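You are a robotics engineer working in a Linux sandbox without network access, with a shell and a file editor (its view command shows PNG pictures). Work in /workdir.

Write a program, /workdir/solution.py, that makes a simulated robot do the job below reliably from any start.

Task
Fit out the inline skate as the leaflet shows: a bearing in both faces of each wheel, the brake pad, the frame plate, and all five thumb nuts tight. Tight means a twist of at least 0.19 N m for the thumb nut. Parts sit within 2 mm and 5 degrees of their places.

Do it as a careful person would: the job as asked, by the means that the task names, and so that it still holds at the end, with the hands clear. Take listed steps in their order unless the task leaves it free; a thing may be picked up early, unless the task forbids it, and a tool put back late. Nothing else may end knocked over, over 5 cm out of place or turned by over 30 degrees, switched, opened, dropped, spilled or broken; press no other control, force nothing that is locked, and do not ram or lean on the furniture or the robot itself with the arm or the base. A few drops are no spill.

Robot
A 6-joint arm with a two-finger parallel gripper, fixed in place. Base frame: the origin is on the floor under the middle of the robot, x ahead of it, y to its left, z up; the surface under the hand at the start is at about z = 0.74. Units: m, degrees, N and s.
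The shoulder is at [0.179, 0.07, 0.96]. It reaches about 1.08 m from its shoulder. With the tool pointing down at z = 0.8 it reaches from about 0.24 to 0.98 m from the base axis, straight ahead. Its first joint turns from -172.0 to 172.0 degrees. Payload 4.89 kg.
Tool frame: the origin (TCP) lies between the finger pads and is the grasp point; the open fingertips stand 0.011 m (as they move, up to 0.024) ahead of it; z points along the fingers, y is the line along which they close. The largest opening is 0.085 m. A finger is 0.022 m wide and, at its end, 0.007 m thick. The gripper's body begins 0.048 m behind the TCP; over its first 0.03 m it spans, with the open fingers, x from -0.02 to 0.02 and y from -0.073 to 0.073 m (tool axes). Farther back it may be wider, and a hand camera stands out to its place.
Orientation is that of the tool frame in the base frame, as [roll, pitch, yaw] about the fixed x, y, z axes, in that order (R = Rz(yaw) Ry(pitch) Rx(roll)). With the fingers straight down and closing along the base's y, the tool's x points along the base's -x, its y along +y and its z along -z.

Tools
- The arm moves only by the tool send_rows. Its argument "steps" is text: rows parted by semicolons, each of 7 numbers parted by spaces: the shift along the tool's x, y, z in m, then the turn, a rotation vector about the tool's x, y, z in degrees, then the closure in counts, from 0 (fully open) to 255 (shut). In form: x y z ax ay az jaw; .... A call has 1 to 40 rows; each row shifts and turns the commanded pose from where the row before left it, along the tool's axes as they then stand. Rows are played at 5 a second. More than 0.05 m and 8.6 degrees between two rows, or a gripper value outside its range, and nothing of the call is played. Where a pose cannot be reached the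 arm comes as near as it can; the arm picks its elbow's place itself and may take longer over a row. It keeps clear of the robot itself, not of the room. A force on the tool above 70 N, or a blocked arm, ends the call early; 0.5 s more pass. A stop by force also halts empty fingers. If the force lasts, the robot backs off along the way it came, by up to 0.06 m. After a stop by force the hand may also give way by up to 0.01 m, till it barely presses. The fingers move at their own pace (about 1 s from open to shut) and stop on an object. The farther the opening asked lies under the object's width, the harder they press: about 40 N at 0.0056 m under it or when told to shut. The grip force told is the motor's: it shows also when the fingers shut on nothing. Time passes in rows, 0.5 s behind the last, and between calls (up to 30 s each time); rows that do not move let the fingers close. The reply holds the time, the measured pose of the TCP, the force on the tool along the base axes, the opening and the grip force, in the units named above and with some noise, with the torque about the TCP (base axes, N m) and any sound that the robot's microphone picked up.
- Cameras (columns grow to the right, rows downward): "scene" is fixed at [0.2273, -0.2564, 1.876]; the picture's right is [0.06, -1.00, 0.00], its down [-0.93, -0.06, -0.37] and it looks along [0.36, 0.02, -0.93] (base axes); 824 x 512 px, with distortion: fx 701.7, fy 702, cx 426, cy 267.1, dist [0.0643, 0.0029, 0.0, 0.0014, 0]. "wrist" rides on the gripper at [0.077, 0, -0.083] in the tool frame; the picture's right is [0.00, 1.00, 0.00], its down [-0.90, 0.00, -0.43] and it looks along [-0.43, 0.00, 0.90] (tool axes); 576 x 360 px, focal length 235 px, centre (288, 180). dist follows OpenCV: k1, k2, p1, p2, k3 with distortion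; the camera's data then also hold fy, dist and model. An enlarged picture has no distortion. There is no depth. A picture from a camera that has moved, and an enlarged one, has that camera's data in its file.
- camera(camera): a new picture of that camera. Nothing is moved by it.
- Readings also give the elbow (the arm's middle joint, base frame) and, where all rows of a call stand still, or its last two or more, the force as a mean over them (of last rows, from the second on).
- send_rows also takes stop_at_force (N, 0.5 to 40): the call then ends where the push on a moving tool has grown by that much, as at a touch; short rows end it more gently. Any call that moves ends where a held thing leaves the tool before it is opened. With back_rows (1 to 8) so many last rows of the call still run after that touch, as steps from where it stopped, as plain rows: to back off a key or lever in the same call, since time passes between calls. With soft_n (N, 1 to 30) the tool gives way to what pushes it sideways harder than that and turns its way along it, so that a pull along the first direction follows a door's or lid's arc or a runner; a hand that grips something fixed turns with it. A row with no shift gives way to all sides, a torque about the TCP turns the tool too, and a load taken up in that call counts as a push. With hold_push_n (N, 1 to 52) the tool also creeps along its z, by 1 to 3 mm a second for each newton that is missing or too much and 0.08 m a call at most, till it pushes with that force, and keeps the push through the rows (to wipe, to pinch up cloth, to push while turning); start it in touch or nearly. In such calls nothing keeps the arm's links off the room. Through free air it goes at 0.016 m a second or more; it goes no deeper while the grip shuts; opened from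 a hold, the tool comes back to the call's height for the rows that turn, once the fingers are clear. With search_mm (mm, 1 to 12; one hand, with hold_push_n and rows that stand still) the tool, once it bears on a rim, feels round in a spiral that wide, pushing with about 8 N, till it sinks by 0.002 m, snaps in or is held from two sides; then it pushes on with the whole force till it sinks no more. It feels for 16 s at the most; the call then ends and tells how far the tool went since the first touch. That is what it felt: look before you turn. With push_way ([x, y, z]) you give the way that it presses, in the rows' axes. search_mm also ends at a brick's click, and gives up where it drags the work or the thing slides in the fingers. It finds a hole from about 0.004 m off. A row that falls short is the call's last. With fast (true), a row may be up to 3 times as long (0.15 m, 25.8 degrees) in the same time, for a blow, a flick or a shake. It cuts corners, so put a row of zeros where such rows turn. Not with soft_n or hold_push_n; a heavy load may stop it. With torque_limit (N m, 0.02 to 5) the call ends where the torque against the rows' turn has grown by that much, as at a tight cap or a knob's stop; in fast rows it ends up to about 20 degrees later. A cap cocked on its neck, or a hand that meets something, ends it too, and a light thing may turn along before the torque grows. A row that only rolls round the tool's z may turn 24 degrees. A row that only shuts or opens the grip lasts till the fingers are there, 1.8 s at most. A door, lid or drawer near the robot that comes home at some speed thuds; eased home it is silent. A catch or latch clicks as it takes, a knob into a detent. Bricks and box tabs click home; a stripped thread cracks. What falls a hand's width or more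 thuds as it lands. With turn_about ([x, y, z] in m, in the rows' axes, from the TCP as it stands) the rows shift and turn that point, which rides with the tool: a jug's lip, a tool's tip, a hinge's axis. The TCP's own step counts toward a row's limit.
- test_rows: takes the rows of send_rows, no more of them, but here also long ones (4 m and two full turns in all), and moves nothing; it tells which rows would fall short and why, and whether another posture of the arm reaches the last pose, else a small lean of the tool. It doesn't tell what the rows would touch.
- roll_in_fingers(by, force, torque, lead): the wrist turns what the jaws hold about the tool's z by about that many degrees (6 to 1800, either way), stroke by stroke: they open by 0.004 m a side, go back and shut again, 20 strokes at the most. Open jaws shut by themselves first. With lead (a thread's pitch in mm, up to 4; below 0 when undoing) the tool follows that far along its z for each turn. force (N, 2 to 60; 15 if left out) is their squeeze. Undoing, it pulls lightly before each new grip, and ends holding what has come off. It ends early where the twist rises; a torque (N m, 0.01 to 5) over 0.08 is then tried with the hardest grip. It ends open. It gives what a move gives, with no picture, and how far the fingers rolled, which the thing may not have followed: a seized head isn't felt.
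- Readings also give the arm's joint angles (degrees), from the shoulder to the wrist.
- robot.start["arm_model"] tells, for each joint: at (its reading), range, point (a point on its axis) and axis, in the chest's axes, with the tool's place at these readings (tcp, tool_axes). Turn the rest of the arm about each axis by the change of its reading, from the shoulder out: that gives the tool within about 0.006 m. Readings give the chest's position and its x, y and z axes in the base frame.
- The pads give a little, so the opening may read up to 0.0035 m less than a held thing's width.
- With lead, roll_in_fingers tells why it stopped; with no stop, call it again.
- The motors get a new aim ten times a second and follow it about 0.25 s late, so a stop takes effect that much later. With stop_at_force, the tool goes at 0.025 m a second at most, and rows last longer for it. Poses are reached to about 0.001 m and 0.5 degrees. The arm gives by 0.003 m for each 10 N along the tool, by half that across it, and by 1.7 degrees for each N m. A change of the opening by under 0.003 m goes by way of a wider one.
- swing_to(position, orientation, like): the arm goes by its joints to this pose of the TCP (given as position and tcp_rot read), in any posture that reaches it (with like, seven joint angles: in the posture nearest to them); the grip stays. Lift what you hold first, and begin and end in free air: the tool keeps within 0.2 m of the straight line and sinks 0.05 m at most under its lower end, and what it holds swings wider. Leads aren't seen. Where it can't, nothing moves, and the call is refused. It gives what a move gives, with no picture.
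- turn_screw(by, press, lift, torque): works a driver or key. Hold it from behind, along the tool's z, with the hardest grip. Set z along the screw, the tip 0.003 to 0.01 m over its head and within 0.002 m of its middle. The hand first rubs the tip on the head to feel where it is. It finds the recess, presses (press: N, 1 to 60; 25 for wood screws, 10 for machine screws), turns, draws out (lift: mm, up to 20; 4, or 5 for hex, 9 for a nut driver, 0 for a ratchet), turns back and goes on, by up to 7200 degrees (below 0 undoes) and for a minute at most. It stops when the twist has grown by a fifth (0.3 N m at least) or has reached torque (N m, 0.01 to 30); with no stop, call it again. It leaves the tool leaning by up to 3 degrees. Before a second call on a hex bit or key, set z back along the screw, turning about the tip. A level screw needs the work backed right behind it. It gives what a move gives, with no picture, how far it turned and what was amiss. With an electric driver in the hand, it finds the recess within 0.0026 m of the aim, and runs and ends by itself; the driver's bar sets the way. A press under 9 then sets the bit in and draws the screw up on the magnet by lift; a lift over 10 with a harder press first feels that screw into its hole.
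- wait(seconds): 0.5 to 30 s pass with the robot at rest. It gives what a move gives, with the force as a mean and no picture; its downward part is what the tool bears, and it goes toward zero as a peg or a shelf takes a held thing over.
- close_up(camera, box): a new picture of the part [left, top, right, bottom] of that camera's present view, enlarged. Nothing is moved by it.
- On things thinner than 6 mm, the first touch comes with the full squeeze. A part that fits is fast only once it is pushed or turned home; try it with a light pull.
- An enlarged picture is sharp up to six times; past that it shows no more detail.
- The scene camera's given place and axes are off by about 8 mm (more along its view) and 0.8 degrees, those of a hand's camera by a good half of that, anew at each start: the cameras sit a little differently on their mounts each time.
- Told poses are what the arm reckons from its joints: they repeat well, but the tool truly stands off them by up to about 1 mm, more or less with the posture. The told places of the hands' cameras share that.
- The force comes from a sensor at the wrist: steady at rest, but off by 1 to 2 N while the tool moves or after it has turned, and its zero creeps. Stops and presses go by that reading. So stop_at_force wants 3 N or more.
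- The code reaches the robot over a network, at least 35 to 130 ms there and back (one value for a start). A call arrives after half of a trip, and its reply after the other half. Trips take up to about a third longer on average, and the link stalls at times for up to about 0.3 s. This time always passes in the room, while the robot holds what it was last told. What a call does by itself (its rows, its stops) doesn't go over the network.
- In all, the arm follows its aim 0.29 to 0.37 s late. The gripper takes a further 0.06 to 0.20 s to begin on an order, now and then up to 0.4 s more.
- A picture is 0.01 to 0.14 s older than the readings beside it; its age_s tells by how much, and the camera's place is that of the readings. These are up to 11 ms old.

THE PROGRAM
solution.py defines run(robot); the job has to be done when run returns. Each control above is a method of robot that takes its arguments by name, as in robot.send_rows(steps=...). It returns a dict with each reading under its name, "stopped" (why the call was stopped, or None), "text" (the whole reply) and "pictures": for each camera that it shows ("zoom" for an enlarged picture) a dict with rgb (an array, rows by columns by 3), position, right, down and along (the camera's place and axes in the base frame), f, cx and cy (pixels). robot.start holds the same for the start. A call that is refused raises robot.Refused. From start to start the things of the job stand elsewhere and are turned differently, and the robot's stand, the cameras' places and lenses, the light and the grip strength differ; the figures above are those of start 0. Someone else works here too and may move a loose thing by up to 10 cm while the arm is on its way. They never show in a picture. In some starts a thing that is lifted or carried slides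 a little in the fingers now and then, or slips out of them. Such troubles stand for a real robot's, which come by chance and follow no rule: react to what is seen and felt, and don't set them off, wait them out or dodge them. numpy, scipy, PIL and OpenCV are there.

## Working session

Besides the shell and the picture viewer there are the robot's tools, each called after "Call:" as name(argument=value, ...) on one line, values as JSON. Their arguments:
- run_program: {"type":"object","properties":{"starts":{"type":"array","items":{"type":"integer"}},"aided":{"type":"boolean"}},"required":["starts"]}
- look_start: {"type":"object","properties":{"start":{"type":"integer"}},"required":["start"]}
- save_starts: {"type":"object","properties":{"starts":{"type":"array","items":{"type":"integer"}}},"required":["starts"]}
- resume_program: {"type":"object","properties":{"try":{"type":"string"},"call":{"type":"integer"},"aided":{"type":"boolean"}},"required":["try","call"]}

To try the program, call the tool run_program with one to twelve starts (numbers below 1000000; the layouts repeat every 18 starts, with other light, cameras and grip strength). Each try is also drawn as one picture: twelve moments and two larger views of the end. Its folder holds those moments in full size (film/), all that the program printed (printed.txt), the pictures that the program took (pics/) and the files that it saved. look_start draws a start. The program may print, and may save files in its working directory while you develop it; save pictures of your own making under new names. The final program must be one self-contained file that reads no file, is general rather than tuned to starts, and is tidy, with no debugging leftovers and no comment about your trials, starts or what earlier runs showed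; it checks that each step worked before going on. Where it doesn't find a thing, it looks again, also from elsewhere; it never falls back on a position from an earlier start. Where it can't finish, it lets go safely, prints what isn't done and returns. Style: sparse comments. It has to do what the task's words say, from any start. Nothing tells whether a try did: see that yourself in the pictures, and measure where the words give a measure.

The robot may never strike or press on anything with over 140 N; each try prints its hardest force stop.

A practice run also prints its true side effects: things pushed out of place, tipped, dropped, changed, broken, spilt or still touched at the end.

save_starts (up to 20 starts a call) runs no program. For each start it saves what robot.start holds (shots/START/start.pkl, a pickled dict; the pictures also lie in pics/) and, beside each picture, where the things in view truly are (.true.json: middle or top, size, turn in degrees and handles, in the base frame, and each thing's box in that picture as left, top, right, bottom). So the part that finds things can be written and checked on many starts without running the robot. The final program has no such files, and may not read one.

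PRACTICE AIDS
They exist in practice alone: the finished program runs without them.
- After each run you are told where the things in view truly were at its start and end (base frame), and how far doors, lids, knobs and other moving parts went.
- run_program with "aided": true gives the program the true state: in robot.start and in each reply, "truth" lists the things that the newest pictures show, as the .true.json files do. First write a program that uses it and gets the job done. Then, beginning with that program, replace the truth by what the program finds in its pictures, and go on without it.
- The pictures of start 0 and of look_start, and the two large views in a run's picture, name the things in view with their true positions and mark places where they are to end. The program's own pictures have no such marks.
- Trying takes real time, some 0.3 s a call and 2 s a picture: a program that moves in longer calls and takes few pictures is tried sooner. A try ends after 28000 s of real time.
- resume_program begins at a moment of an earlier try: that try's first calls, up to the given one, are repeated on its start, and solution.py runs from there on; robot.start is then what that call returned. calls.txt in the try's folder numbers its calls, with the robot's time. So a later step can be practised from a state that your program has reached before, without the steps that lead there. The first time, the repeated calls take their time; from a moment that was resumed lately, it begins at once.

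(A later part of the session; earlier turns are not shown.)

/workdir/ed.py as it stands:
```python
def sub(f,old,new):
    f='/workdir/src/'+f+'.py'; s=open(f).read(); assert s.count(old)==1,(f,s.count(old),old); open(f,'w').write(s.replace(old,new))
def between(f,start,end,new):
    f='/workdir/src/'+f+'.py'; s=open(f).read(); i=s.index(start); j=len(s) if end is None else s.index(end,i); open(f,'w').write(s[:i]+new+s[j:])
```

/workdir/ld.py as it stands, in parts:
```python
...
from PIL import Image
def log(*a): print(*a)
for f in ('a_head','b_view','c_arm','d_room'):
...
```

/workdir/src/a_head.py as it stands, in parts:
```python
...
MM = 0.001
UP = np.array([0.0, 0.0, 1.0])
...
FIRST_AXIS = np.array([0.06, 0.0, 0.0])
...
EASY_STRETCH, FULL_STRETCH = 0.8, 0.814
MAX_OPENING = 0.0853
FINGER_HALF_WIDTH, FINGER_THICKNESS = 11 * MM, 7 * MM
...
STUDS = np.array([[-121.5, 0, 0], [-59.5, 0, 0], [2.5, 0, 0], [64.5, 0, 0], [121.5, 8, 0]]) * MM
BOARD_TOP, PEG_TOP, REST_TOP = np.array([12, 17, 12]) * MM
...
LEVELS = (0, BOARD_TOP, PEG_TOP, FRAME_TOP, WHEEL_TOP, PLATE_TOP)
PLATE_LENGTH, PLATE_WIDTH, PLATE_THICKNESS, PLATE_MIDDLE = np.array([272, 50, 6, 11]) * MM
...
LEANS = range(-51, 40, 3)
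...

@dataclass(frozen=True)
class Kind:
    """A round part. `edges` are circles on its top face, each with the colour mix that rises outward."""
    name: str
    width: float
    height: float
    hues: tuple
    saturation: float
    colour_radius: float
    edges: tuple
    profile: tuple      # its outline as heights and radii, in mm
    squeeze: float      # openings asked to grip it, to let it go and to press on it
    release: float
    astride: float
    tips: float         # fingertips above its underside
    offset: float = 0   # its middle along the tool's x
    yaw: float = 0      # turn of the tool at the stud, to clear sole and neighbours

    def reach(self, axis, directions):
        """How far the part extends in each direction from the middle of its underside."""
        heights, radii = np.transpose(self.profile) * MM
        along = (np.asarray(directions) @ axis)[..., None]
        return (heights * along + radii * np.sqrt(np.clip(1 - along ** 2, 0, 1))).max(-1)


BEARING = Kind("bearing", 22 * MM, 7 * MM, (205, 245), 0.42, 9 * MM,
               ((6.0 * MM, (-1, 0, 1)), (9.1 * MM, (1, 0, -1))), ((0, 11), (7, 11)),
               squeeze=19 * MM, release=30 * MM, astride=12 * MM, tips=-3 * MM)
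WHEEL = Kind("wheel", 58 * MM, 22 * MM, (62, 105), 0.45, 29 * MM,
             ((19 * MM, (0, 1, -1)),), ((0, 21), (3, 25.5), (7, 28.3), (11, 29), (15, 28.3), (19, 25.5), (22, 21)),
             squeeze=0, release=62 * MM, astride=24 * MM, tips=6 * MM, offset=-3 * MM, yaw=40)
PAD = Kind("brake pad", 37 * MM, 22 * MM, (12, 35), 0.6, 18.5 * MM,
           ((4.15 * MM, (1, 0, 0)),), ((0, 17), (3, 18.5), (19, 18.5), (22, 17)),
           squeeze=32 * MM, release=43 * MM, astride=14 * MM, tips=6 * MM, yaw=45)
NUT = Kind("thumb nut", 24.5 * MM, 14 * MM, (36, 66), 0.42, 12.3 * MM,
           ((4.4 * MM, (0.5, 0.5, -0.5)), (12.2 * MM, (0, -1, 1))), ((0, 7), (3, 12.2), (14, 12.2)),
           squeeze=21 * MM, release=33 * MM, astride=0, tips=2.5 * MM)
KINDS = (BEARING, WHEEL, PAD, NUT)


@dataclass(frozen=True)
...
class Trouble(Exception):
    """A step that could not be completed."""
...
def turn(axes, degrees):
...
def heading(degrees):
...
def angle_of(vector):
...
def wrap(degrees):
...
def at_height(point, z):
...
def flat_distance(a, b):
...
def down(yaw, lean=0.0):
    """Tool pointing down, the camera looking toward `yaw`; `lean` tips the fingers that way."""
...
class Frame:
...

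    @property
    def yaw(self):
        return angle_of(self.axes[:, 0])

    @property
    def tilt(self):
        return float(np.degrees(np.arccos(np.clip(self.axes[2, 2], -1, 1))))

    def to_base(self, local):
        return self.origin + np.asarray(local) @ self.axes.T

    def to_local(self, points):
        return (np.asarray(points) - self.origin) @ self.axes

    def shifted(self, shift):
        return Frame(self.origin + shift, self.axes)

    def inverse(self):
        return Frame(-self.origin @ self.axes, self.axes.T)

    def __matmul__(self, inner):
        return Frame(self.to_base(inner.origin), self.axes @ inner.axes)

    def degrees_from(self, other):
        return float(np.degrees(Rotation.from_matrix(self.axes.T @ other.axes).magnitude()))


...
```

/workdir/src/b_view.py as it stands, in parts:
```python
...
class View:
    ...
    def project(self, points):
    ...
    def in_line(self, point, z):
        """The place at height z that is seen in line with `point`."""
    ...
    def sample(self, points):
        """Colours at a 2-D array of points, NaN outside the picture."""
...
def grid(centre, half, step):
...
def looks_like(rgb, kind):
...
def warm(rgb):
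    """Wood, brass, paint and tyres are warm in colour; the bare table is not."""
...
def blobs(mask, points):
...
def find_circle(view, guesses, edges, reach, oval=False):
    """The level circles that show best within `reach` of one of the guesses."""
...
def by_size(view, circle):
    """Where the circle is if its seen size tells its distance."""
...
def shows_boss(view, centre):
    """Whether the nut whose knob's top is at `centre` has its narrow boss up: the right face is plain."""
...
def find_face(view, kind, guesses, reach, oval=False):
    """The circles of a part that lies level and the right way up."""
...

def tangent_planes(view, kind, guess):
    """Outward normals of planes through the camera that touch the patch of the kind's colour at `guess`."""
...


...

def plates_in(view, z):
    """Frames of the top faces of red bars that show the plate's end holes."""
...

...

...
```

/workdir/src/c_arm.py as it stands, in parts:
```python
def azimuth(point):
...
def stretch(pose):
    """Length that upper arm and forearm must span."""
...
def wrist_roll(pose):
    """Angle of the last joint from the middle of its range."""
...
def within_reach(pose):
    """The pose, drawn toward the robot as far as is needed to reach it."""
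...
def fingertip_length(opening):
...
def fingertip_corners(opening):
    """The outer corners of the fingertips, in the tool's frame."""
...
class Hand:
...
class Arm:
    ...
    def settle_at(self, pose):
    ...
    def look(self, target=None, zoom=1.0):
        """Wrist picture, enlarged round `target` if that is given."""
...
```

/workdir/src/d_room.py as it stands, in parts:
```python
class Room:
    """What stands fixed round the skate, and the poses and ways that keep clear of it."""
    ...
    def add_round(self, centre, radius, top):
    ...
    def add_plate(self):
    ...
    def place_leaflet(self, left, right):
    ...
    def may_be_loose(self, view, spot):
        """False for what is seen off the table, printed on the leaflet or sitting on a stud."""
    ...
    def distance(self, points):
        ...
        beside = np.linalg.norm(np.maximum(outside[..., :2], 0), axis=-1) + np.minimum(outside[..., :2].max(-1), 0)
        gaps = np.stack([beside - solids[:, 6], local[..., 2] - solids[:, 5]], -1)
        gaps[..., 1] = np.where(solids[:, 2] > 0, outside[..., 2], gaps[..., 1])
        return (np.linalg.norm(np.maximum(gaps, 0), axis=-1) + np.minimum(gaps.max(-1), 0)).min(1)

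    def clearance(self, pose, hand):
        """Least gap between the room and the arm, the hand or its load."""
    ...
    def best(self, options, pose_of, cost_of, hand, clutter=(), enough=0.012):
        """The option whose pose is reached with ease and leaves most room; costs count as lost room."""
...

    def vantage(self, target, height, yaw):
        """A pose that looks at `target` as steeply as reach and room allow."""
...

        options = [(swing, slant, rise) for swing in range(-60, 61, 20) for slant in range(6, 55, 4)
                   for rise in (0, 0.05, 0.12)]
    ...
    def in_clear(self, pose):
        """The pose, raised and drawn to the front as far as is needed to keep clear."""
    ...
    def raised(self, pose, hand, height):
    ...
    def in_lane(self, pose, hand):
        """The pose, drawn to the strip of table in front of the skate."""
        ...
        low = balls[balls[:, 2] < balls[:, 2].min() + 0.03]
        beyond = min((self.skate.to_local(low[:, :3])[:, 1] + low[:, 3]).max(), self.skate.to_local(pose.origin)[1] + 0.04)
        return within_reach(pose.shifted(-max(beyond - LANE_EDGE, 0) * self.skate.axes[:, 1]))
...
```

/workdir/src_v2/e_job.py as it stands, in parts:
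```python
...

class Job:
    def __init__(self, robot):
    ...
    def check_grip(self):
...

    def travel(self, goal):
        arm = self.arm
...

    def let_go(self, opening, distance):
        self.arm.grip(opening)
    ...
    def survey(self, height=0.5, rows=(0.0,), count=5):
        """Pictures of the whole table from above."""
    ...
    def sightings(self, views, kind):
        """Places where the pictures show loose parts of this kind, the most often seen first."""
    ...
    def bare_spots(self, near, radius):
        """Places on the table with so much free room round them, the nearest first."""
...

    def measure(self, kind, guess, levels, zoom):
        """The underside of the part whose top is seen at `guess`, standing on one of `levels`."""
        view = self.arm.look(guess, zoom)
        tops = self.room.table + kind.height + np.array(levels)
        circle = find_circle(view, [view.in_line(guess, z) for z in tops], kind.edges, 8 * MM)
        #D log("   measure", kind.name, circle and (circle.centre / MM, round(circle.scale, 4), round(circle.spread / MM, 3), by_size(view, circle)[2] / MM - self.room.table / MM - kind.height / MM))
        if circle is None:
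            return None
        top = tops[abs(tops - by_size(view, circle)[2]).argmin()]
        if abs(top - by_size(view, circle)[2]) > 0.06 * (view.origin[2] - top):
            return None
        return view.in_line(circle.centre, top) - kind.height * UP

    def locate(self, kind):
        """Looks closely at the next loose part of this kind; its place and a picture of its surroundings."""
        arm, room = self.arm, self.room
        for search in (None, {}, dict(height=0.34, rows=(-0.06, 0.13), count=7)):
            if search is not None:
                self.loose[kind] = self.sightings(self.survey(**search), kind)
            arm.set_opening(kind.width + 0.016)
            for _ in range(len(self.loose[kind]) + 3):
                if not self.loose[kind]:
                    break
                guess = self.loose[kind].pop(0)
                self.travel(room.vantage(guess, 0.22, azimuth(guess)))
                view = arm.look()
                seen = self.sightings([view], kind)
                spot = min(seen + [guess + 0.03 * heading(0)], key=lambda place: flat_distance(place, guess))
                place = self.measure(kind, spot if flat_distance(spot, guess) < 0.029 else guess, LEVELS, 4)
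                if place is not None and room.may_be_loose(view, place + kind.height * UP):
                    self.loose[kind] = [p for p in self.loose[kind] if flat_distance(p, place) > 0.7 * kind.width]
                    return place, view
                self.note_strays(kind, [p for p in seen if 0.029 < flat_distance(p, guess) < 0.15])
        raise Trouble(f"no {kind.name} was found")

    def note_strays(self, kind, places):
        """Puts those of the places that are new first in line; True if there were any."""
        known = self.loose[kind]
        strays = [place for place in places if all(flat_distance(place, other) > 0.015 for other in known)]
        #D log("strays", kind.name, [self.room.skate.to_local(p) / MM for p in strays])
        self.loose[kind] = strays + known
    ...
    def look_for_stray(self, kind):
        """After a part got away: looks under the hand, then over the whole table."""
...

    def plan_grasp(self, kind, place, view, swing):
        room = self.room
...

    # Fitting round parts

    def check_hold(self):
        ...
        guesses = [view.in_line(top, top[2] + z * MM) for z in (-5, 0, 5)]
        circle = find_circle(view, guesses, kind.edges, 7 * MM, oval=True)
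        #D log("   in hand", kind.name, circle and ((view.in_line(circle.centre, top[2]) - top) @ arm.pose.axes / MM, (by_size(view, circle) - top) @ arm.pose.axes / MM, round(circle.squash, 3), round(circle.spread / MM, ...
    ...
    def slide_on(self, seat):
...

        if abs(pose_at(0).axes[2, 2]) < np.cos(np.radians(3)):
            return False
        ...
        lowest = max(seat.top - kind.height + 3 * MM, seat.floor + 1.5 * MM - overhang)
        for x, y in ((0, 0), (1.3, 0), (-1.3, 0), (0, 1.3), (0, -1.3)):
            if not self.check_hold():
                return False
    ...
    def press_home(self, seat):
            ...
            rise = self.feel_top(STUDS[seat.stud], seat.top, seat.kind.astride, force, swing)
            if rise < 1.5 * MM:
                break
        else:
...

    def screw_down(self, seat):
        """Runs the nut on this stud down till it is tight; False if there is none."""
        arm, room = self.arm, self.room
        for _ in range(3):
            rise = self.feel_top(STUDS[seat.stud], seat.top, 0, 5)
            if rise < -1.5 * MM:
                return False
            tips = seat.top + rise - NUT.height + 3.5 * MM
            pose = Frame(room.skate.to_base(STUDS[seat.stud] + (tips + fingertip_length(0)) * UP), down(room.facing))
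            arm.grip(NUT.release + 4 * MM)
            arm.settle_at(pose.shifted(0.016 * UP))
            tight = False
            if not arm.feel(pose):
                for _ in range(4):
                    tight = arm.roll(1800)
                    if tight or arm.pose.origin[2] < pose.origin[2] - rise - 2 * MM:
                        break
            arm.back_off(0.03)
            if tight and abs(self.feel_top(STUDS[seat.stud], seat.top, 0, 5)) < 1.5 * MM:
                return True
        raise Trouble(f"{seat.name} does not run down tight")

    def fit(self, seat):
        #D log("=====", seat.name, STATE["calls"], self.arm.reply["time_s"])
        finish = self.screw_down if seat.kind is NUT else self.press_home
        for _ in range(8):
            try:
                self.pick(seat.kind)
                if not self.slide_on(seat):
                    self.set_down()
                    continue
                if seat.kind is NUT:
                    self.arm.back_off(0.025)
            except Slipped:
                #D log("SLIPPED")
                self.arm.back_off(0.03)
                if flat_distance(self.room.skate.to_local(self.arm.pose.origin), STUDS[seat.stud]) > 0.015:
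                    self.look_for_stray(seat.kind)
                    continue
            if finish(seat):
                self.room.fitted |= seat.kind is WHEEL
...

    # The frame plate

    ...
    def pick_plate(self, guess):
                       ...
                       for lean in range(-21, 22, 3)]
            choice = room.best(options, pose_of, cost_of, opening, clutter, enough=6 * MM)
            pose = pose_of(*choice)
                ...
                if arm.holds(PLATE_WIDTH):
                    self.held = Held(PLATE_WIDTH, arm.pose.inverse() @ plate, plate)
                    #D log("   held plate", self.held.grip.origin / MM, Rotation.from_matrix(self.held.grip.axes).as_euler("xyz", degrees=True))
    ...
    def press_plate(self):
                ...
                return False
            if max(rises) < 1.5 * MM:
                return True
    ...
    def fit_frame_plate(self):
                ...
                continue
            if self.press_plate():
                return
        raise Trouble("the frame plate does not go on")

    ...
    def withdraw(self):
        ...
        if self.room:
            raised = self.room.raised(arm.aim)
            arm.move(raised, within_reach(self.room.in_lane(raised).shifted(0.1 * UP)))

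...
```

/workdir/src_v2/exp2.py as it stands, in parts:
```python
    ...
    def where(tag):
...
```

```bash
cd /workdir && python3 - <<'EOF'
from ed import *
sub('d_room','''        gaps = np.stack([beside - solids[:, 6], local[..., 2] - solids[:, 5]], -1)
        gaps[..., 1] = np.where(solids[:, 2] > 0, outside[..., 2], gaps[..., 1])
''','''        gaps = np.stack([beside - solids[:, 6], outside[..., 2]], -1)
''')
sub('d_room','self.skate.to_local(pose.origin)[1] + 0.04)','self.skate.to_local(pose.origin)[1] + 0.03)')
sub('d_room','def vantage(self, target, height, yaw):','def vantage(self, target, height, yaw, least_slant=6):')
sub('d_room','for slant in range(6, 55, 4)','for slant in range(least_slant, 55, 4)')
sub('a_head','''    def reach(self, axis''','''    @property
    def middle(self):
        """Height of the middle of its rim."""
        widest = max(radius for _, radius in self.profile)
        return np.mean([height for height, radius in self.profile if radius == widest]) * MM

    def reach(self, axis''')
between('b_view','def tangent_planes(','def plates_in(','''def patches(view, kind, distance):
    """Pixels of each patch that has the kind's colour, and its size at this distance."""
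    size = view.f * kind.width / distance
    mask = looks_like(ndimage.gaussian_filter(view.rgb, (1, 1, 0)), kind)
    mask = ndimage.binary_opening(ndimage.binary_fill_holes(ndimage.binary_closing(mask, iterations=3)), iterations=2)
    pixels = np.stack(np.meshgrid(*map(np.arange, mask.shape[::-1])), -1)
    return [patch for patch in blobs(mask, pixels)
            if 0.5 * size < np.ptp(patch, axis=0).max() < 1.9 * size and len(patch) > 0.03 * size ** 2]


def tangent_planes(view, patch):
    """Outward normals of planes through the camera that touch the patch."""
    ways = heading(np.arange(0, 360, 10.0))[:, :2]
    normals = np.c_[ways, -((patch - view.middle) @ ways.T).max(0) / view.f]
    return normals / np.linalg.norm(normals, axis=1, keepdims=True) @ view.axes.T


def fit_solid(views, kind, guesses):
    """The frame of a part's underside, however it lies, from its outlines seen from several sides."""
    seen = [(view, patches(view, kind, np.linalg.norm(guesses[0] - view.origin))) for view in views]
    seen = [(view, found) for view, found in seen if found]
    if len(seen) < 2:
        return None
    misses = np.array([np.min([np.linalg.norm(view.project(guesses) - patch.mean(0), axis=1) for patch in found], 0)
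                       for view, found in seen])
    guess = guesses[misses.sum(0).argmin()]
    planes = [(view.origin, tangent_planes(view, min(found, key=lambda p: np.linalg.norm(p.mean(0) - view.project(guess)))))
              for view, found in seen]

    def frame_of(x):
        axes = turn("yz", x[3:5])
        return Frame(x[:3] * MM - kind.middle * axes[:, 2], axes)

    def misfit(x):
        part, gaps = frame_of(x), []
        axis = part.axes[:, 2]
        for origin, normals in planes:
            shape = kind
            if kind is BEARING:     # only the seal that faces the camera is coloured
                shape = replace(kind, profile=((kind.height / MM * (axis @ (origin - part.origin) > 0), 9.1),))
            gaps.append(normals @ (part.origin - origin) + shape.reach(axis, normals))
        return np.concatenate(gaps) / MM + x[5]

    starts = [(tilt, way) for tilt in (15, 70, 110, 165)[:4 if kind is NUT else 2] for way in (0, 90, 180, 270)]
    fit = min((least_squares(misfit, [*guess / MM, *start, 0], loss="soft_l1", f_scale=0.3, max_nfev=40) for start in starts),
              key=lambda fit: fit.cost)
    part, middle = frame_of(fit.x), fit.x[:3] * MM
    #D log("   solid", kind.name, len(seen), fit.x[:3], "tilt %.0f way %.0f margin %.2f misfit %.2f" % (part.tilt, angle_of(part.axes[:, 2]), fit.x[5], np.percentile(abs(fit.fun), 80)), truth_near(kind.name, middle))
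    if np.percentile(abs(fit.fun), 80) > 1.5 or abs(fit.x[5]) > 2.5:
        return None
    axes = part.axes
    if min(part.tilt, 180 - part.tilt) < 15:
        knob_top = middle + (kind.height - kind.middle) * UP
        axes = turn("x", 180 * (kind is NUT and np.mean([shows_boss(view, knob_top) for view in views]) > 0.5))
    elif part.tilt > 90 and kind is not NUT:
        axes = axes @ turn("x", 180)
    return Frame(middle - kind.middle * axes[:, 2], axes)


''')

between('e_job','@dataclass\nclass Held:','class Job:','''@dataclass
class Held:
    kind: Kind      # None for the frame plate
    grip: Frame     # the part's frame, counted in the tool's
    source: Frame   # where it lay

    @property
    def width(self):
        return self.kind.width if self.kind else PLATE_WIDTH

    def tool_for(self, place):
        return place @ self.grip.inverse()

    def balls(self):
        if self.kind:
            radius = self.kind.height / 2
            centres = (self.width / 2 - radius) * heading(np.arange(0, 360, 45.0)) + radius * UP
        else:
            radius = PLATE_THICKNESS / 2
            centres = np.array([(x * PLATE_LENGTH, PLATE_MIDDLE + y * PLATE_WIDTH, -radius)
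                                for x in np.linspace(-0.49, 0.49, 13) for y in (-0.44, 0.44)])
        return np.c_[self.grip.to_base(centres), np.full(len(centres), radius)]


def grasp_pose(kind, part, yaw, lean, on_peg):
    """Tool pose that grips a round part across its rim."""
    axes = down(yaw, lean)
    outward = -axes[:, 0] * (1 if lean >= 0 else -1)
    middle = part.to_base(kind.middle * UP)
    foot = at_height(middle, part.origin[2] - kind.reach(part.axes[:, 2], -UP))
    if lean:
        slope = np.radians(abs(lean))
        overlap = min(FINGER_HALF_WIDTH * np.cos(slope), 3.5 * MM / np.tan(slope))
        corner = foot + 1.5 * MM * UP - overlap * at_height(outward, 0) / np.cos(slope)
        tips = corner + FINGER_HALF_WIDTH * outward
    elif part.tilt:
        tips = at_height(middle, max(middle[2] - 5 * MM, foot[2] + 1.5 * MM))
    else:
        tips = foot + (kind.tips if on_peg else max(kind.tips, 1.5 * MM)) * UP + kind.offset * outward
    return Frame(tips - fingertip_length(kind.width) * axes[:, 2], axes)


def clutter_round(view, centre, half=0.08):
    points = grid(centre, half, 2 * MM)
    return points[ndimage.binary_opening(warm(view.sample(points)))]


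''')
between('e_job','    def travel(self, goal):','    def let_go(','''    @property
    def hand(self):
        if self.held:
            return Hand(self.held.width, self.held.balls())
        return Hand(max(self.arm.opening, self.arm.asked_opening))

    def travel(self, goal):
        """Goes to a pose; by feel where the way is tight or has been blocked."""
        arm = self.arm
        for margin in (2 * MM, np.inf):
            route, gap = self.room.route(arm.aim, goal, self.hand)
            if gap < margin:
                #D log("NOTE by feel", gap / MM)
                blocked = any(arm.feel(pose, force=12) for pose in route)
            else:
                blocked = not arm.move(*route, step=0.03 if self.held else 0.045)
            if not blocked and 2.5 * MM < arm.misses(goal) < 0.03:
                arm.move(goal)
            self.check_grip()
            if arm.misses(goal) < 5 * MM:
                return
            arm.back_off(0.03)
        raise Trouble("the arm is blocked")

''')
between('e_job','    def measure(self, kind','    def note_strays(','''    def measure(self, kind, guess, levels, zoom):
        """The underside of the part whose top is seen at `guess`, if it stands upright on one of `levels`."""
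        view = self.arm.look(guess, zoom)
        tops = self.room.table + kind.height + np.array(levels)
        circle = find_face(view, kind, [view.in_line(guess, z) for z in tops], 8 * MM)
        #D log("   measure", kind.name, circle and (circle.centre / MM, round(circle.scale, 4), round(circle.spread / MM, 3), by_size(view, circle)[2] / MM - self.room.table / MM - kind.height / MM))
        if circle is None:
            return None
        top = tops[abs(tops - by_size(view, circle)[2]).argmin()]
        if abs(top - by_size(view, circle)[2]) > 0.06 * (view.origin[2] - top):
            return None
        return Frame(view.in_line(circle.centre, top) - kind.height * UP, np.eye(3))

    def inspect(self, kind, spot, view):
        """The frame of the part that `view` shows at `spot`, however it lies."""
        arm, room = self.arm, self.room
        guesses = np.array([view.in_line(spot, room.table + z) for z in np.arange(0.005, 0.11, 0.005)])
        steep, views = room.vantage(spot, 0.22, azimuth(spot)), []
        arm.set_opening(MAX_OPENING)
        for way in (-80, 180, 80):
            self.travel(room.in_clear(steep.shifted(0.13 * heading(azimuth(spot) + way))))
            views.append(arm.look(guesses[6], 3))
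        part = fit_solid(views, kind, guesses)
        if part and not part.tilt:
            level = min(LEVELS, key=lambda level: abs(room.table + level - part.origin[2]))
            if abs(room.table + level - part.origin[2]) < 2.5 * MM:
                return Frame(at_height(part.origin, room.table + level), part.axes)
        return part

    def locate(self, kind):
        """Looks closely at the next loose part of this kind; its frame and a picture of its surroundings."""
        arm, room = self.arm, self.room
        for search in (None, {}, dict(height=0.34, rows=(-0.06, 0.13), count=7)):
            if search is not None:
                self.loose[kind] = self.sightings(self.survey(**search), kind)
            for _ in range(len(self.loose[kind]) + 3):
                if not self.loose[kind]:
                    break
                guess = self.loose[kind].pop(0)
                arm.set_opening(kind.width + 0.016)
                self.travel(room.vantage(guess, 0.22, azimuth(guess), 22 if kind is NUT else 6))
                view = arm.look()
                seen = sorted(self.sightings([view], kind), key=lambda spot: flat_distance(spot, guess))
                there = bool(seen) and flat_distance(seen[0], guess) < 0.03
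                part = self.measure(kind, seen[0] if there else guess, LEVELS, 4)
                if part is None and there:
                    part = self.inspect(kind, seen[0], view)
                if part and room.may_be_loose(view, part.to_base(kind.middle * UP)):
                    self.loose[kind] = [p for p in self.loose[kind] if flat_distance(p, part.origin) > 0.7 * kind.width]
                    return part, view
                self.note_strays(kind, [spot for spot in seen if 0.03 < flat_distance(spot, guess) < 0.15])
        raise Trouble(f"no {kind.name} was found")

''')
between('e_job','    def plan_grasp(','    # Fitting round parts','''    def clutter_near(self, kind, part, view):
        """What else lies on the table round a part, in plan."""
        middle = part.to_base(kind.middle * UP)
        if middle[2] - self.room.table > kind.width / 2 + 5 * MM or not part.tilt and part.origin[2] - self.room.table > 5 * MM:
            return np.zeros((0, 3))
        z = self.room.table + 8 * MM
        clutter = clutter_round(view, at_height(middle, z), 0.08 if flat_distance(middle, FIRST_AXIS) < 0.95 else 0.15)
        own = [view.in_line(part.to_base(height * UP), z) for height in np.linspace(0, kind.height, 5)]
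        return clutter[flat_distance(clutter[:, None], own).min(1) > kind.width / 2 + (7 if part.tilt else 3) * MM]

    def plan_grasp(self, kind, part, clutter, swing):
        """Yaw and lean of the tool. A part that lies wrong is taken so that it can be put down turned."""
        room, far = self.room, azimuth(part.origin)
        upside_down, aslant = part.tilt > 160, 0 < part.tilt <= 160
        across = angle_of(-part.axes[:, 2])

        def pose_of(yaw, lean):
            return grasp_pose(kind, part, yaw, lean, self.on_peg(part))

        def cost_of(yaw, lean):
            if upside_down:
                return (8 * (lean not in (LEANS[0], LEANS[-1])) + 0.01 * abs(wrap(yaw - far - swing))) * MM
            if aslant:
                return (0.2 * abs(lean) + 0.1 * abs(wrap(2 * (yaw - across))) + 0.02 * abs(wrap(yaw - across))) * MM
            if lean:
                return (6 + 0.15 * abs(lean) + 2 * (lean < 0) + 0.01 * abs(wrap(2 * (yaw - far)))) * MM
            return 0.02 * MM * abs(wrap(yaw - room.facing - kind.yaw - swing))

        if aslant:
            play = 10 if part.tilt > 35 else 45
            yaws = [across + flip + yaw for flip in (0, 180) for yaw in range(-play, play + 1, 5)]
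        else:
            yaws = [room.facing + yaw for yaw in range(-180, 180, 5)]
        options = [(yaw, lean) for yaw in yaws for lean in ((0, LEANS[0], LEANS[-1]) if upside_down else (0,))]
        if stretch(pose_of(0, 0)) > EASY_STRETCH:
            options += [(yaw, lean) for yaw in yaws for lean in LEANS
                        if abs(lean) > 5 and abs(wrap(yaw - far + 180 * (lean < 0))) < 45]
        return room.best(options, pose_of, cost_of, Hand(kind.width + 0.016), clutter)

    def on_peg(self, part):
        return abs(part.origin[2] - self.room.table - PEG_TOP) < MM

    def draw_nearer(self, kind, part, clutter):
        """Sets a corner of the shut fingertips in the part's bore and drags it toward the robot."""
        arm, room, shut = self.arm, self.room, Hand(0)
        middle = part.to_base(kind.middle * UP)
        top = at_height(middle, part.origin[2] + kind.reach(part.axes[:, 2], UP))

        def pose_of(yaw, lean, roll):
            axes = down(azimuth(top) + yaw, lean) @ turn("z", roll)
            corners = fingertip_corners(0) @ axes.T
            return Frame(top - corners[corners[:, 2].argmin()], axes)

        def worth(pull):
            shifts = np.linspace(0.1, 1, 10)[:, None] * pull
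            gaps = [room.distance(at_height(middle, room.table + 5 * MM) + shifts).min() - kind.width / 2,
                    flat_distance((middle + shifts)[:, None], clutter).min(initial=1) - kind.width / 2,
                    min(room.clearance(pose.shifted(shift), shut) for shift in shifts)]
            return min(*gaps, 0.01) - 0.08 * flat_distance(middle + pull, FIRST_AXIS)

        options = [(yaw, lean, roll) for yaw in range(-40, 41, 5) for lean in range(20, 61, 5)
                   for roll in (-150, -120, -60, -30, 30, 60, 120, 150)]
        pose = pose_of(*room.best(options, pose_of, lambda yaw, lean, roll: 0.05 * MM * lean, shut, enough=0.015))
        pull = max((-length * heading(azimuth(top) + yaw) for length in (0.05, 0.09, 0.13) for yaw in range(-70, 71, 10)),
                   key=worth)
        #D log("drag", kind.name, room.skate.to_local(middle) / MM, pull @ room.skate.axes / MM, (worth(pull) + 0.08 * flat_distance(middle + pull, FIRST_AXIS)) / MM)
        arm.grip(0)
        self.travel(within_reach(pose.shifted(0.025 * UP - 0.015 * pose.axes[:, 2])))
        if not arm.feel(pose.shifted(8 * MM * UP)) and arm.feel(pose.shifted(-0.012 * UP), force=4, step=1.5 * MM):
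            arm.wipe(arm.aim.shifted(pull), 4)
            top = top + pull
        arm.move(within_reach(arm.aim.shifted(0.025 * UP - 0.015 * pose.axes[:, 2])), step=0.01)
        self.loose[kind].insert(0, top)

    def pick(self, kind):
        arm, before = self.arm, None
        for swing in (0, 0, 0, 60, -60, 90, 0):
            part, view = self.locate(kind)
            clutter = self.clutter_near(kind, part, view)
            try:
                yaw, lean = self.plan_grasp(kind, part, clutter, swing)
            except OutOfReach:
                self.draw_nearer(kind, part, clutter)
                continue
            pose, hover = grasp_pose(kind, part, yaw, lean, self.on_peg(part)), max(kind.height + 0.026, 0.04)
            arm.set_opening(kind.width + 0.016)
            self.travel(within_reach(pose.shifted(-hover * pose.axes[:, 2])))
            seen = part
            if not part.tilt:
                seen = self.measure(kind, part.to_base(kind.height * UP), [part.origin[2] - self.room.table], 3)
                #D log("   at hover", kind.name, part.origin / MM, seen and (seen.origin - part.origin) / MM)
                if seen is None and before and flat_distance(before.origin, part.origin) < 3 * MM:
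                    seen = part
                seen = seen and Frame(seen.origin, turn("z", yaw))
            if seen and flat_distance(seen.origin, part.origin) < 6 * MM:
                if self.grasp(kind, seen, grasp_pose(kind, seen, yaw, lean, self.on_peg(seen)), hover):
                    return
            before = part
            self.loose[kind].insert(0, at_height(part.origin, part.origin[2] + kind.height))
        raise Trouble(f"the {kind.name} could not be gripped")

    def grasp(self, kind, part, pose, hover):
        """Goes in from `hover` before the pose, grips and lifts; False if the part isn't caught."""
        arm = self.arm
        arm.move(within_reach(pose.shifted(-(hover - 0.012) * pose.axes[:, 2])))
        arm.feel(pose)
        if arm.misses(pose) < 4 * MM:
            arm.grip(kind.squeeze)
            if arm.holds(kind.width):
                self.held = Held(kind, Frame(arm.pose.origin, pose.axes).inverse() @ part, part)
                self.held.grip.origin[1] = 0
                #D log("   held", self.held.grip.origin / MM, "tilt %.0f" % part.tilt)
                arm.move(within_reach(arm.aim.shifted(0.025 * UP)), step=0.008)
                self.check_grip()
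                return True
        #D log("NOTE not caught", arm.misses(pose) / MM, arm.opening)
        self.let_go(kind.width + 0.016, hover)
        return False

    def set_down(self):
        """Puts the held round part on a free place, as upright as it can, first in line to be taken again."""
        arm, held, room, kind = self.arm, self.held, self.room, self.held.kind
        lean = max(LEANS, key=lambda lean: down(0, lean)[2] @ held.grip.axes[:, 2])

        def pose_of(spot, yaw):
            axes = down(yaw, lean)
            part = Frame(np.zeros(3), axes) @ held.grip
            lowest = min(part.origin[2] - kind.reach(part.axes[:, 2], -UP), (fingertip_corners(kind.width) @ axes[2]).min())
            return Frame(at_height(spot, room.table) - at_height(part.to_base(kind.middle * UP), lowest), axes)

        def cost_of(spot, yaw):
            swing = abs(wrist_roll(pose_of(spot, yaw)) - wrist_roll(arm.pose))
            return 0.03 * flat_distance(spot, arm.pose.origin) + 0.01 * MM * swing

        free = self.bare_spots(arm.pose.origin, kind.width / 2 + 0.035)
        for _ in range(4):
            options = [(spot, yaw) for spot in (*free[:120:6], *free[120::25]) for yaw in range(0, 360, 30)]
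            spot, yaw = room.best(options, pose_of, cost_of, Hand(kind.width + 0.012), enough=0.02)
            pose = pose_of(spot, yaw)
            self.travel(within_reach(pose.shifted(0.035 * UP)))
            arm.feel(pose.shifted(8 * MM * UP), force=5) or arm.feel(pose.shifted(-0.012 * UP), force=5, step=1.5 * MM)
            self.check_grip()
            #D log("   set down", spot / MM, "lean", lean, (arm.pose.origin - pose.origin) / MM)
            free = free[flat_distance(free, spot) > 0.06]
            if arm.pose.origin[2] < pose.origin[2] + 9 * MM or not len(free):
                break
        self.let_go(kind.width + 0.012, 0.05)
        self.loose[kind].insert(0, at_height(spot, room.table + kind.height))

''')
sub('e_job','circle = find_circle(view, guesses, kind.edges, 7 * MM, oval=True)','circle = find_face(view, kind, guesses, 7 * MM, oval=True)')
sub('e_job','if abs(pose_at(0).axes[2, 2]) < np.cos(np.radians(3)):','if pose_at(0).tilt < 177:')
sub('e_job','for x, y in ((0, 0), (1.3, 0), (-1.3, 0), (0, 1.3), (0, -1.3)):\n            if not self.check_hold','for x, y in ((0, 0), (0, 0), (0, 1), (0, -1), (1, 0), (-1, 0)):\n            if not self.check_hold')
sub('e_job','            if rise < 1.5 * MM:\n                break','            if rise < 1.6 * MM:\n                break')
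between('e_job','    def screw_down(','    # The frame plate','''    def screw_down(self, seat):
        """Runs the nut on this stud down till it is tight; False if there is none."""
        arm, room = self.arm, self.room
        rise = self.feel_top(STUDS[seat.stud], seat.top, 0, 5)
        if rise < 3 * MM:
            return False
        for _ in range(3):
            tips = seat.top + rise - NUT.height + 3.5 * MM
            pose = Frame(room.skate.to_base(STUDS[seat.stud] + (tips + fingertip_length(0)) * UP), down(room.facing))
            arm.grip(NUT.release + 4 * MM)
            arm.settle_at(pose.shifted(0.016 * UP))
            tight, there = False, True
            if not arm.feel(pose):
                for _ in range(4):
                    tight, there = arm.roll(1800), arm.opening > NUT.width
                    if tight or not there or arm.pose.origin[2] < pose.origin[2] - rise - 2 * MM:
                        break
            arm.back_off(0.03)
            if not there:
                return False
            rise = self.feel_top(STUDS[seat.stud], seat.top, 0, 5)
            if tight and rise < 1.6 * MM:
                return True
        raise Trouble(f"{seat.name} does not run down tight")

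    def fit(self, seat):
        #D log("=====", seat.name, STATE["calls"], self.arm.reply["time_s"])
        finish = self.screw_down if seat.kind is NUT else self.press_home
        for _ in range(12):
            try:
                self.pick(seat.kind)
                if not self.slide_on(seat):
                    self.set_down()
                    continue
                if seat.kind is NUT:
                    self.arm.back_off(0.025)
            except Slipped:
                #D log("SLIPPED")
                self.arm.back_off(0.03)
                if flat_distance(self.room.skate.to_local(self.arm.pose.origin), STUDS[seat.stud]) > 0.015:
                    self.look_for_stray(seat.kind)
                    continue
            if finish(seat):
                self.room.add_round(STUDS[seat.stud], seat.kind.width / 2, seat.top)
                return
            self.look_for_stray(seat.kind)
        raise Trouble(f"{seat.name} does not go on")

''')
sub('e_job','choice = room.best(options, pose_of, cost_of, opening, clutter, enough=6 * MM)','choice = room.best(options, pose_of, cost_of, Hand(opening), clutter, enough=6 * MM)')
sub('e_job','Held(PLATE_WIDTH, arm.pose.inverse() @ plate, plate)','Held(None, arm.pose.inverse() @ plate, plate)')
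sub('e_job','''            if self.press_plate():
                return''','''            if self.press_plate():
                self.room.add_plate()
                return''')
sub('e_job','''            raised = self.room.raised(arm.aim)
            arm.move(raised, within_reach(self.room.in_lane(raised).shifted(0.1 * UP)))''','''            self.travel(Frame(self.room.skate.to_base([0, -0.08, 0.28]), down(self.room.facing)))''')
sub('e_job','if max(rises) < 1.5 * MM:','if max(rises) < 1.6 * MM:')
EOF
sed -i 's/^def log(\*a): print(\*a)/def log(*a): print(*a)\ndef truth_near(*a): return ""/; s/for f in (.a_head.,.b_view.,.c_arm.,.d_room.):/for f in ("a_head","b_view","c_arm","d_room","e_job"):/' ld.py
cat > t23.py <<'EOF'
from ld import *
import time
STATE={'calls':0}
class FakeArm:
    opening=0.07; asked_opening=0.07
    def __init__(s,pose): s.aim=s.pose=pose; s.reply={'stopped':None}
    def move(s,*poses,step=0):
        for p in poses: print('      ',room.skate.to_local(p.origin)/MM,'tilt %.0f clear %.0f stretch %.3f roll %.0f'%(p.tilt,room.clearance(p,j.hand)/MM,stretch(p),wrist_roll(p)))
        s.aim=s.pose=poses[-1]; return True
    def feel(s,p,force=0,step=0): print('   feel'); s.move(p); return step==1.5*MM
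    def wipe(s,p,f): print('   wipe'); s.move(p)
    def misses(s,p): return 0
    def grip(s,w): s.opening=s.asked_opening=w
    def set_opening(s,w): s.opening=s.asked_opening=w
    def holds(s,w): return True
    def back_off(s,d): s.move(within_reach(s.aim.shifted(-d*s.aim.axes[:,2])))
room=Room(Frame(np.array([594.8,-254.32,740.12])*MM,turn('z',-135.008))); room.place_leaflet(-0.351,0.076)
for i in range(3): room.add_round(STUDS[i],.029,.069)
j=Job.__new__(Job); j.room=room; j.held=None; j.loose={k:[] for k in KINDS}
part=Frame(np.array([1.111,-.18,.7401]),np.eye(3)); print(room.skate.to_local(part.origin)/MM)
j.arm=FakeArm(room.vantage(part.origin,.22,azimuth(part.origin)))
t=time.time()
try: print(j.plan_grasp(WHEEL,part,np.zeros((0,3)),0))
except OutOfReach as e: print(e)
print(time.time()-t)
j.draw_nearer(WHEEL,part,np.zeros((0,3))); print(time.time()-t)
part=Frame(at_height(j.loose[WHEEL][0],.7401),np.eye(3))
j.travel(room.vantage(part.origin,.22,azimuth(part.origin)))
print(j.plan_grasp(WHEEL,part,np.zeros((0,3)),0))
EOF
D=1 python3 t23.py
```

```text
[-417.6   312.4    -0.02]
   best [-20  42   0] worth 16.0 clear 30.0 stretch 0.784 roll -14
   best [-225.01    0.  ] worth -inf clear -32.4 stretch 0.962 roll 152
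it is out of reach
0.1317298412322998
   best [ -40   20 -150] worth -inf clear 3.2 stretch 0.904 roll 116Traceback (most recent call last):
  File "/workdir/t23.py", line 26, in <module>
    j.draw_nearer(WHEEL,part,np.zeros((0,3))); print(time.time()-t)
    ~~~~~~~~~~~~~^^^^^^^^^^^^^^^^^^^^^^^^^^^^
  File "<string>", line 360, in draw_nearer
  File "<string>", line 106, in best
ld.OutOfReach: it is out of reach
```

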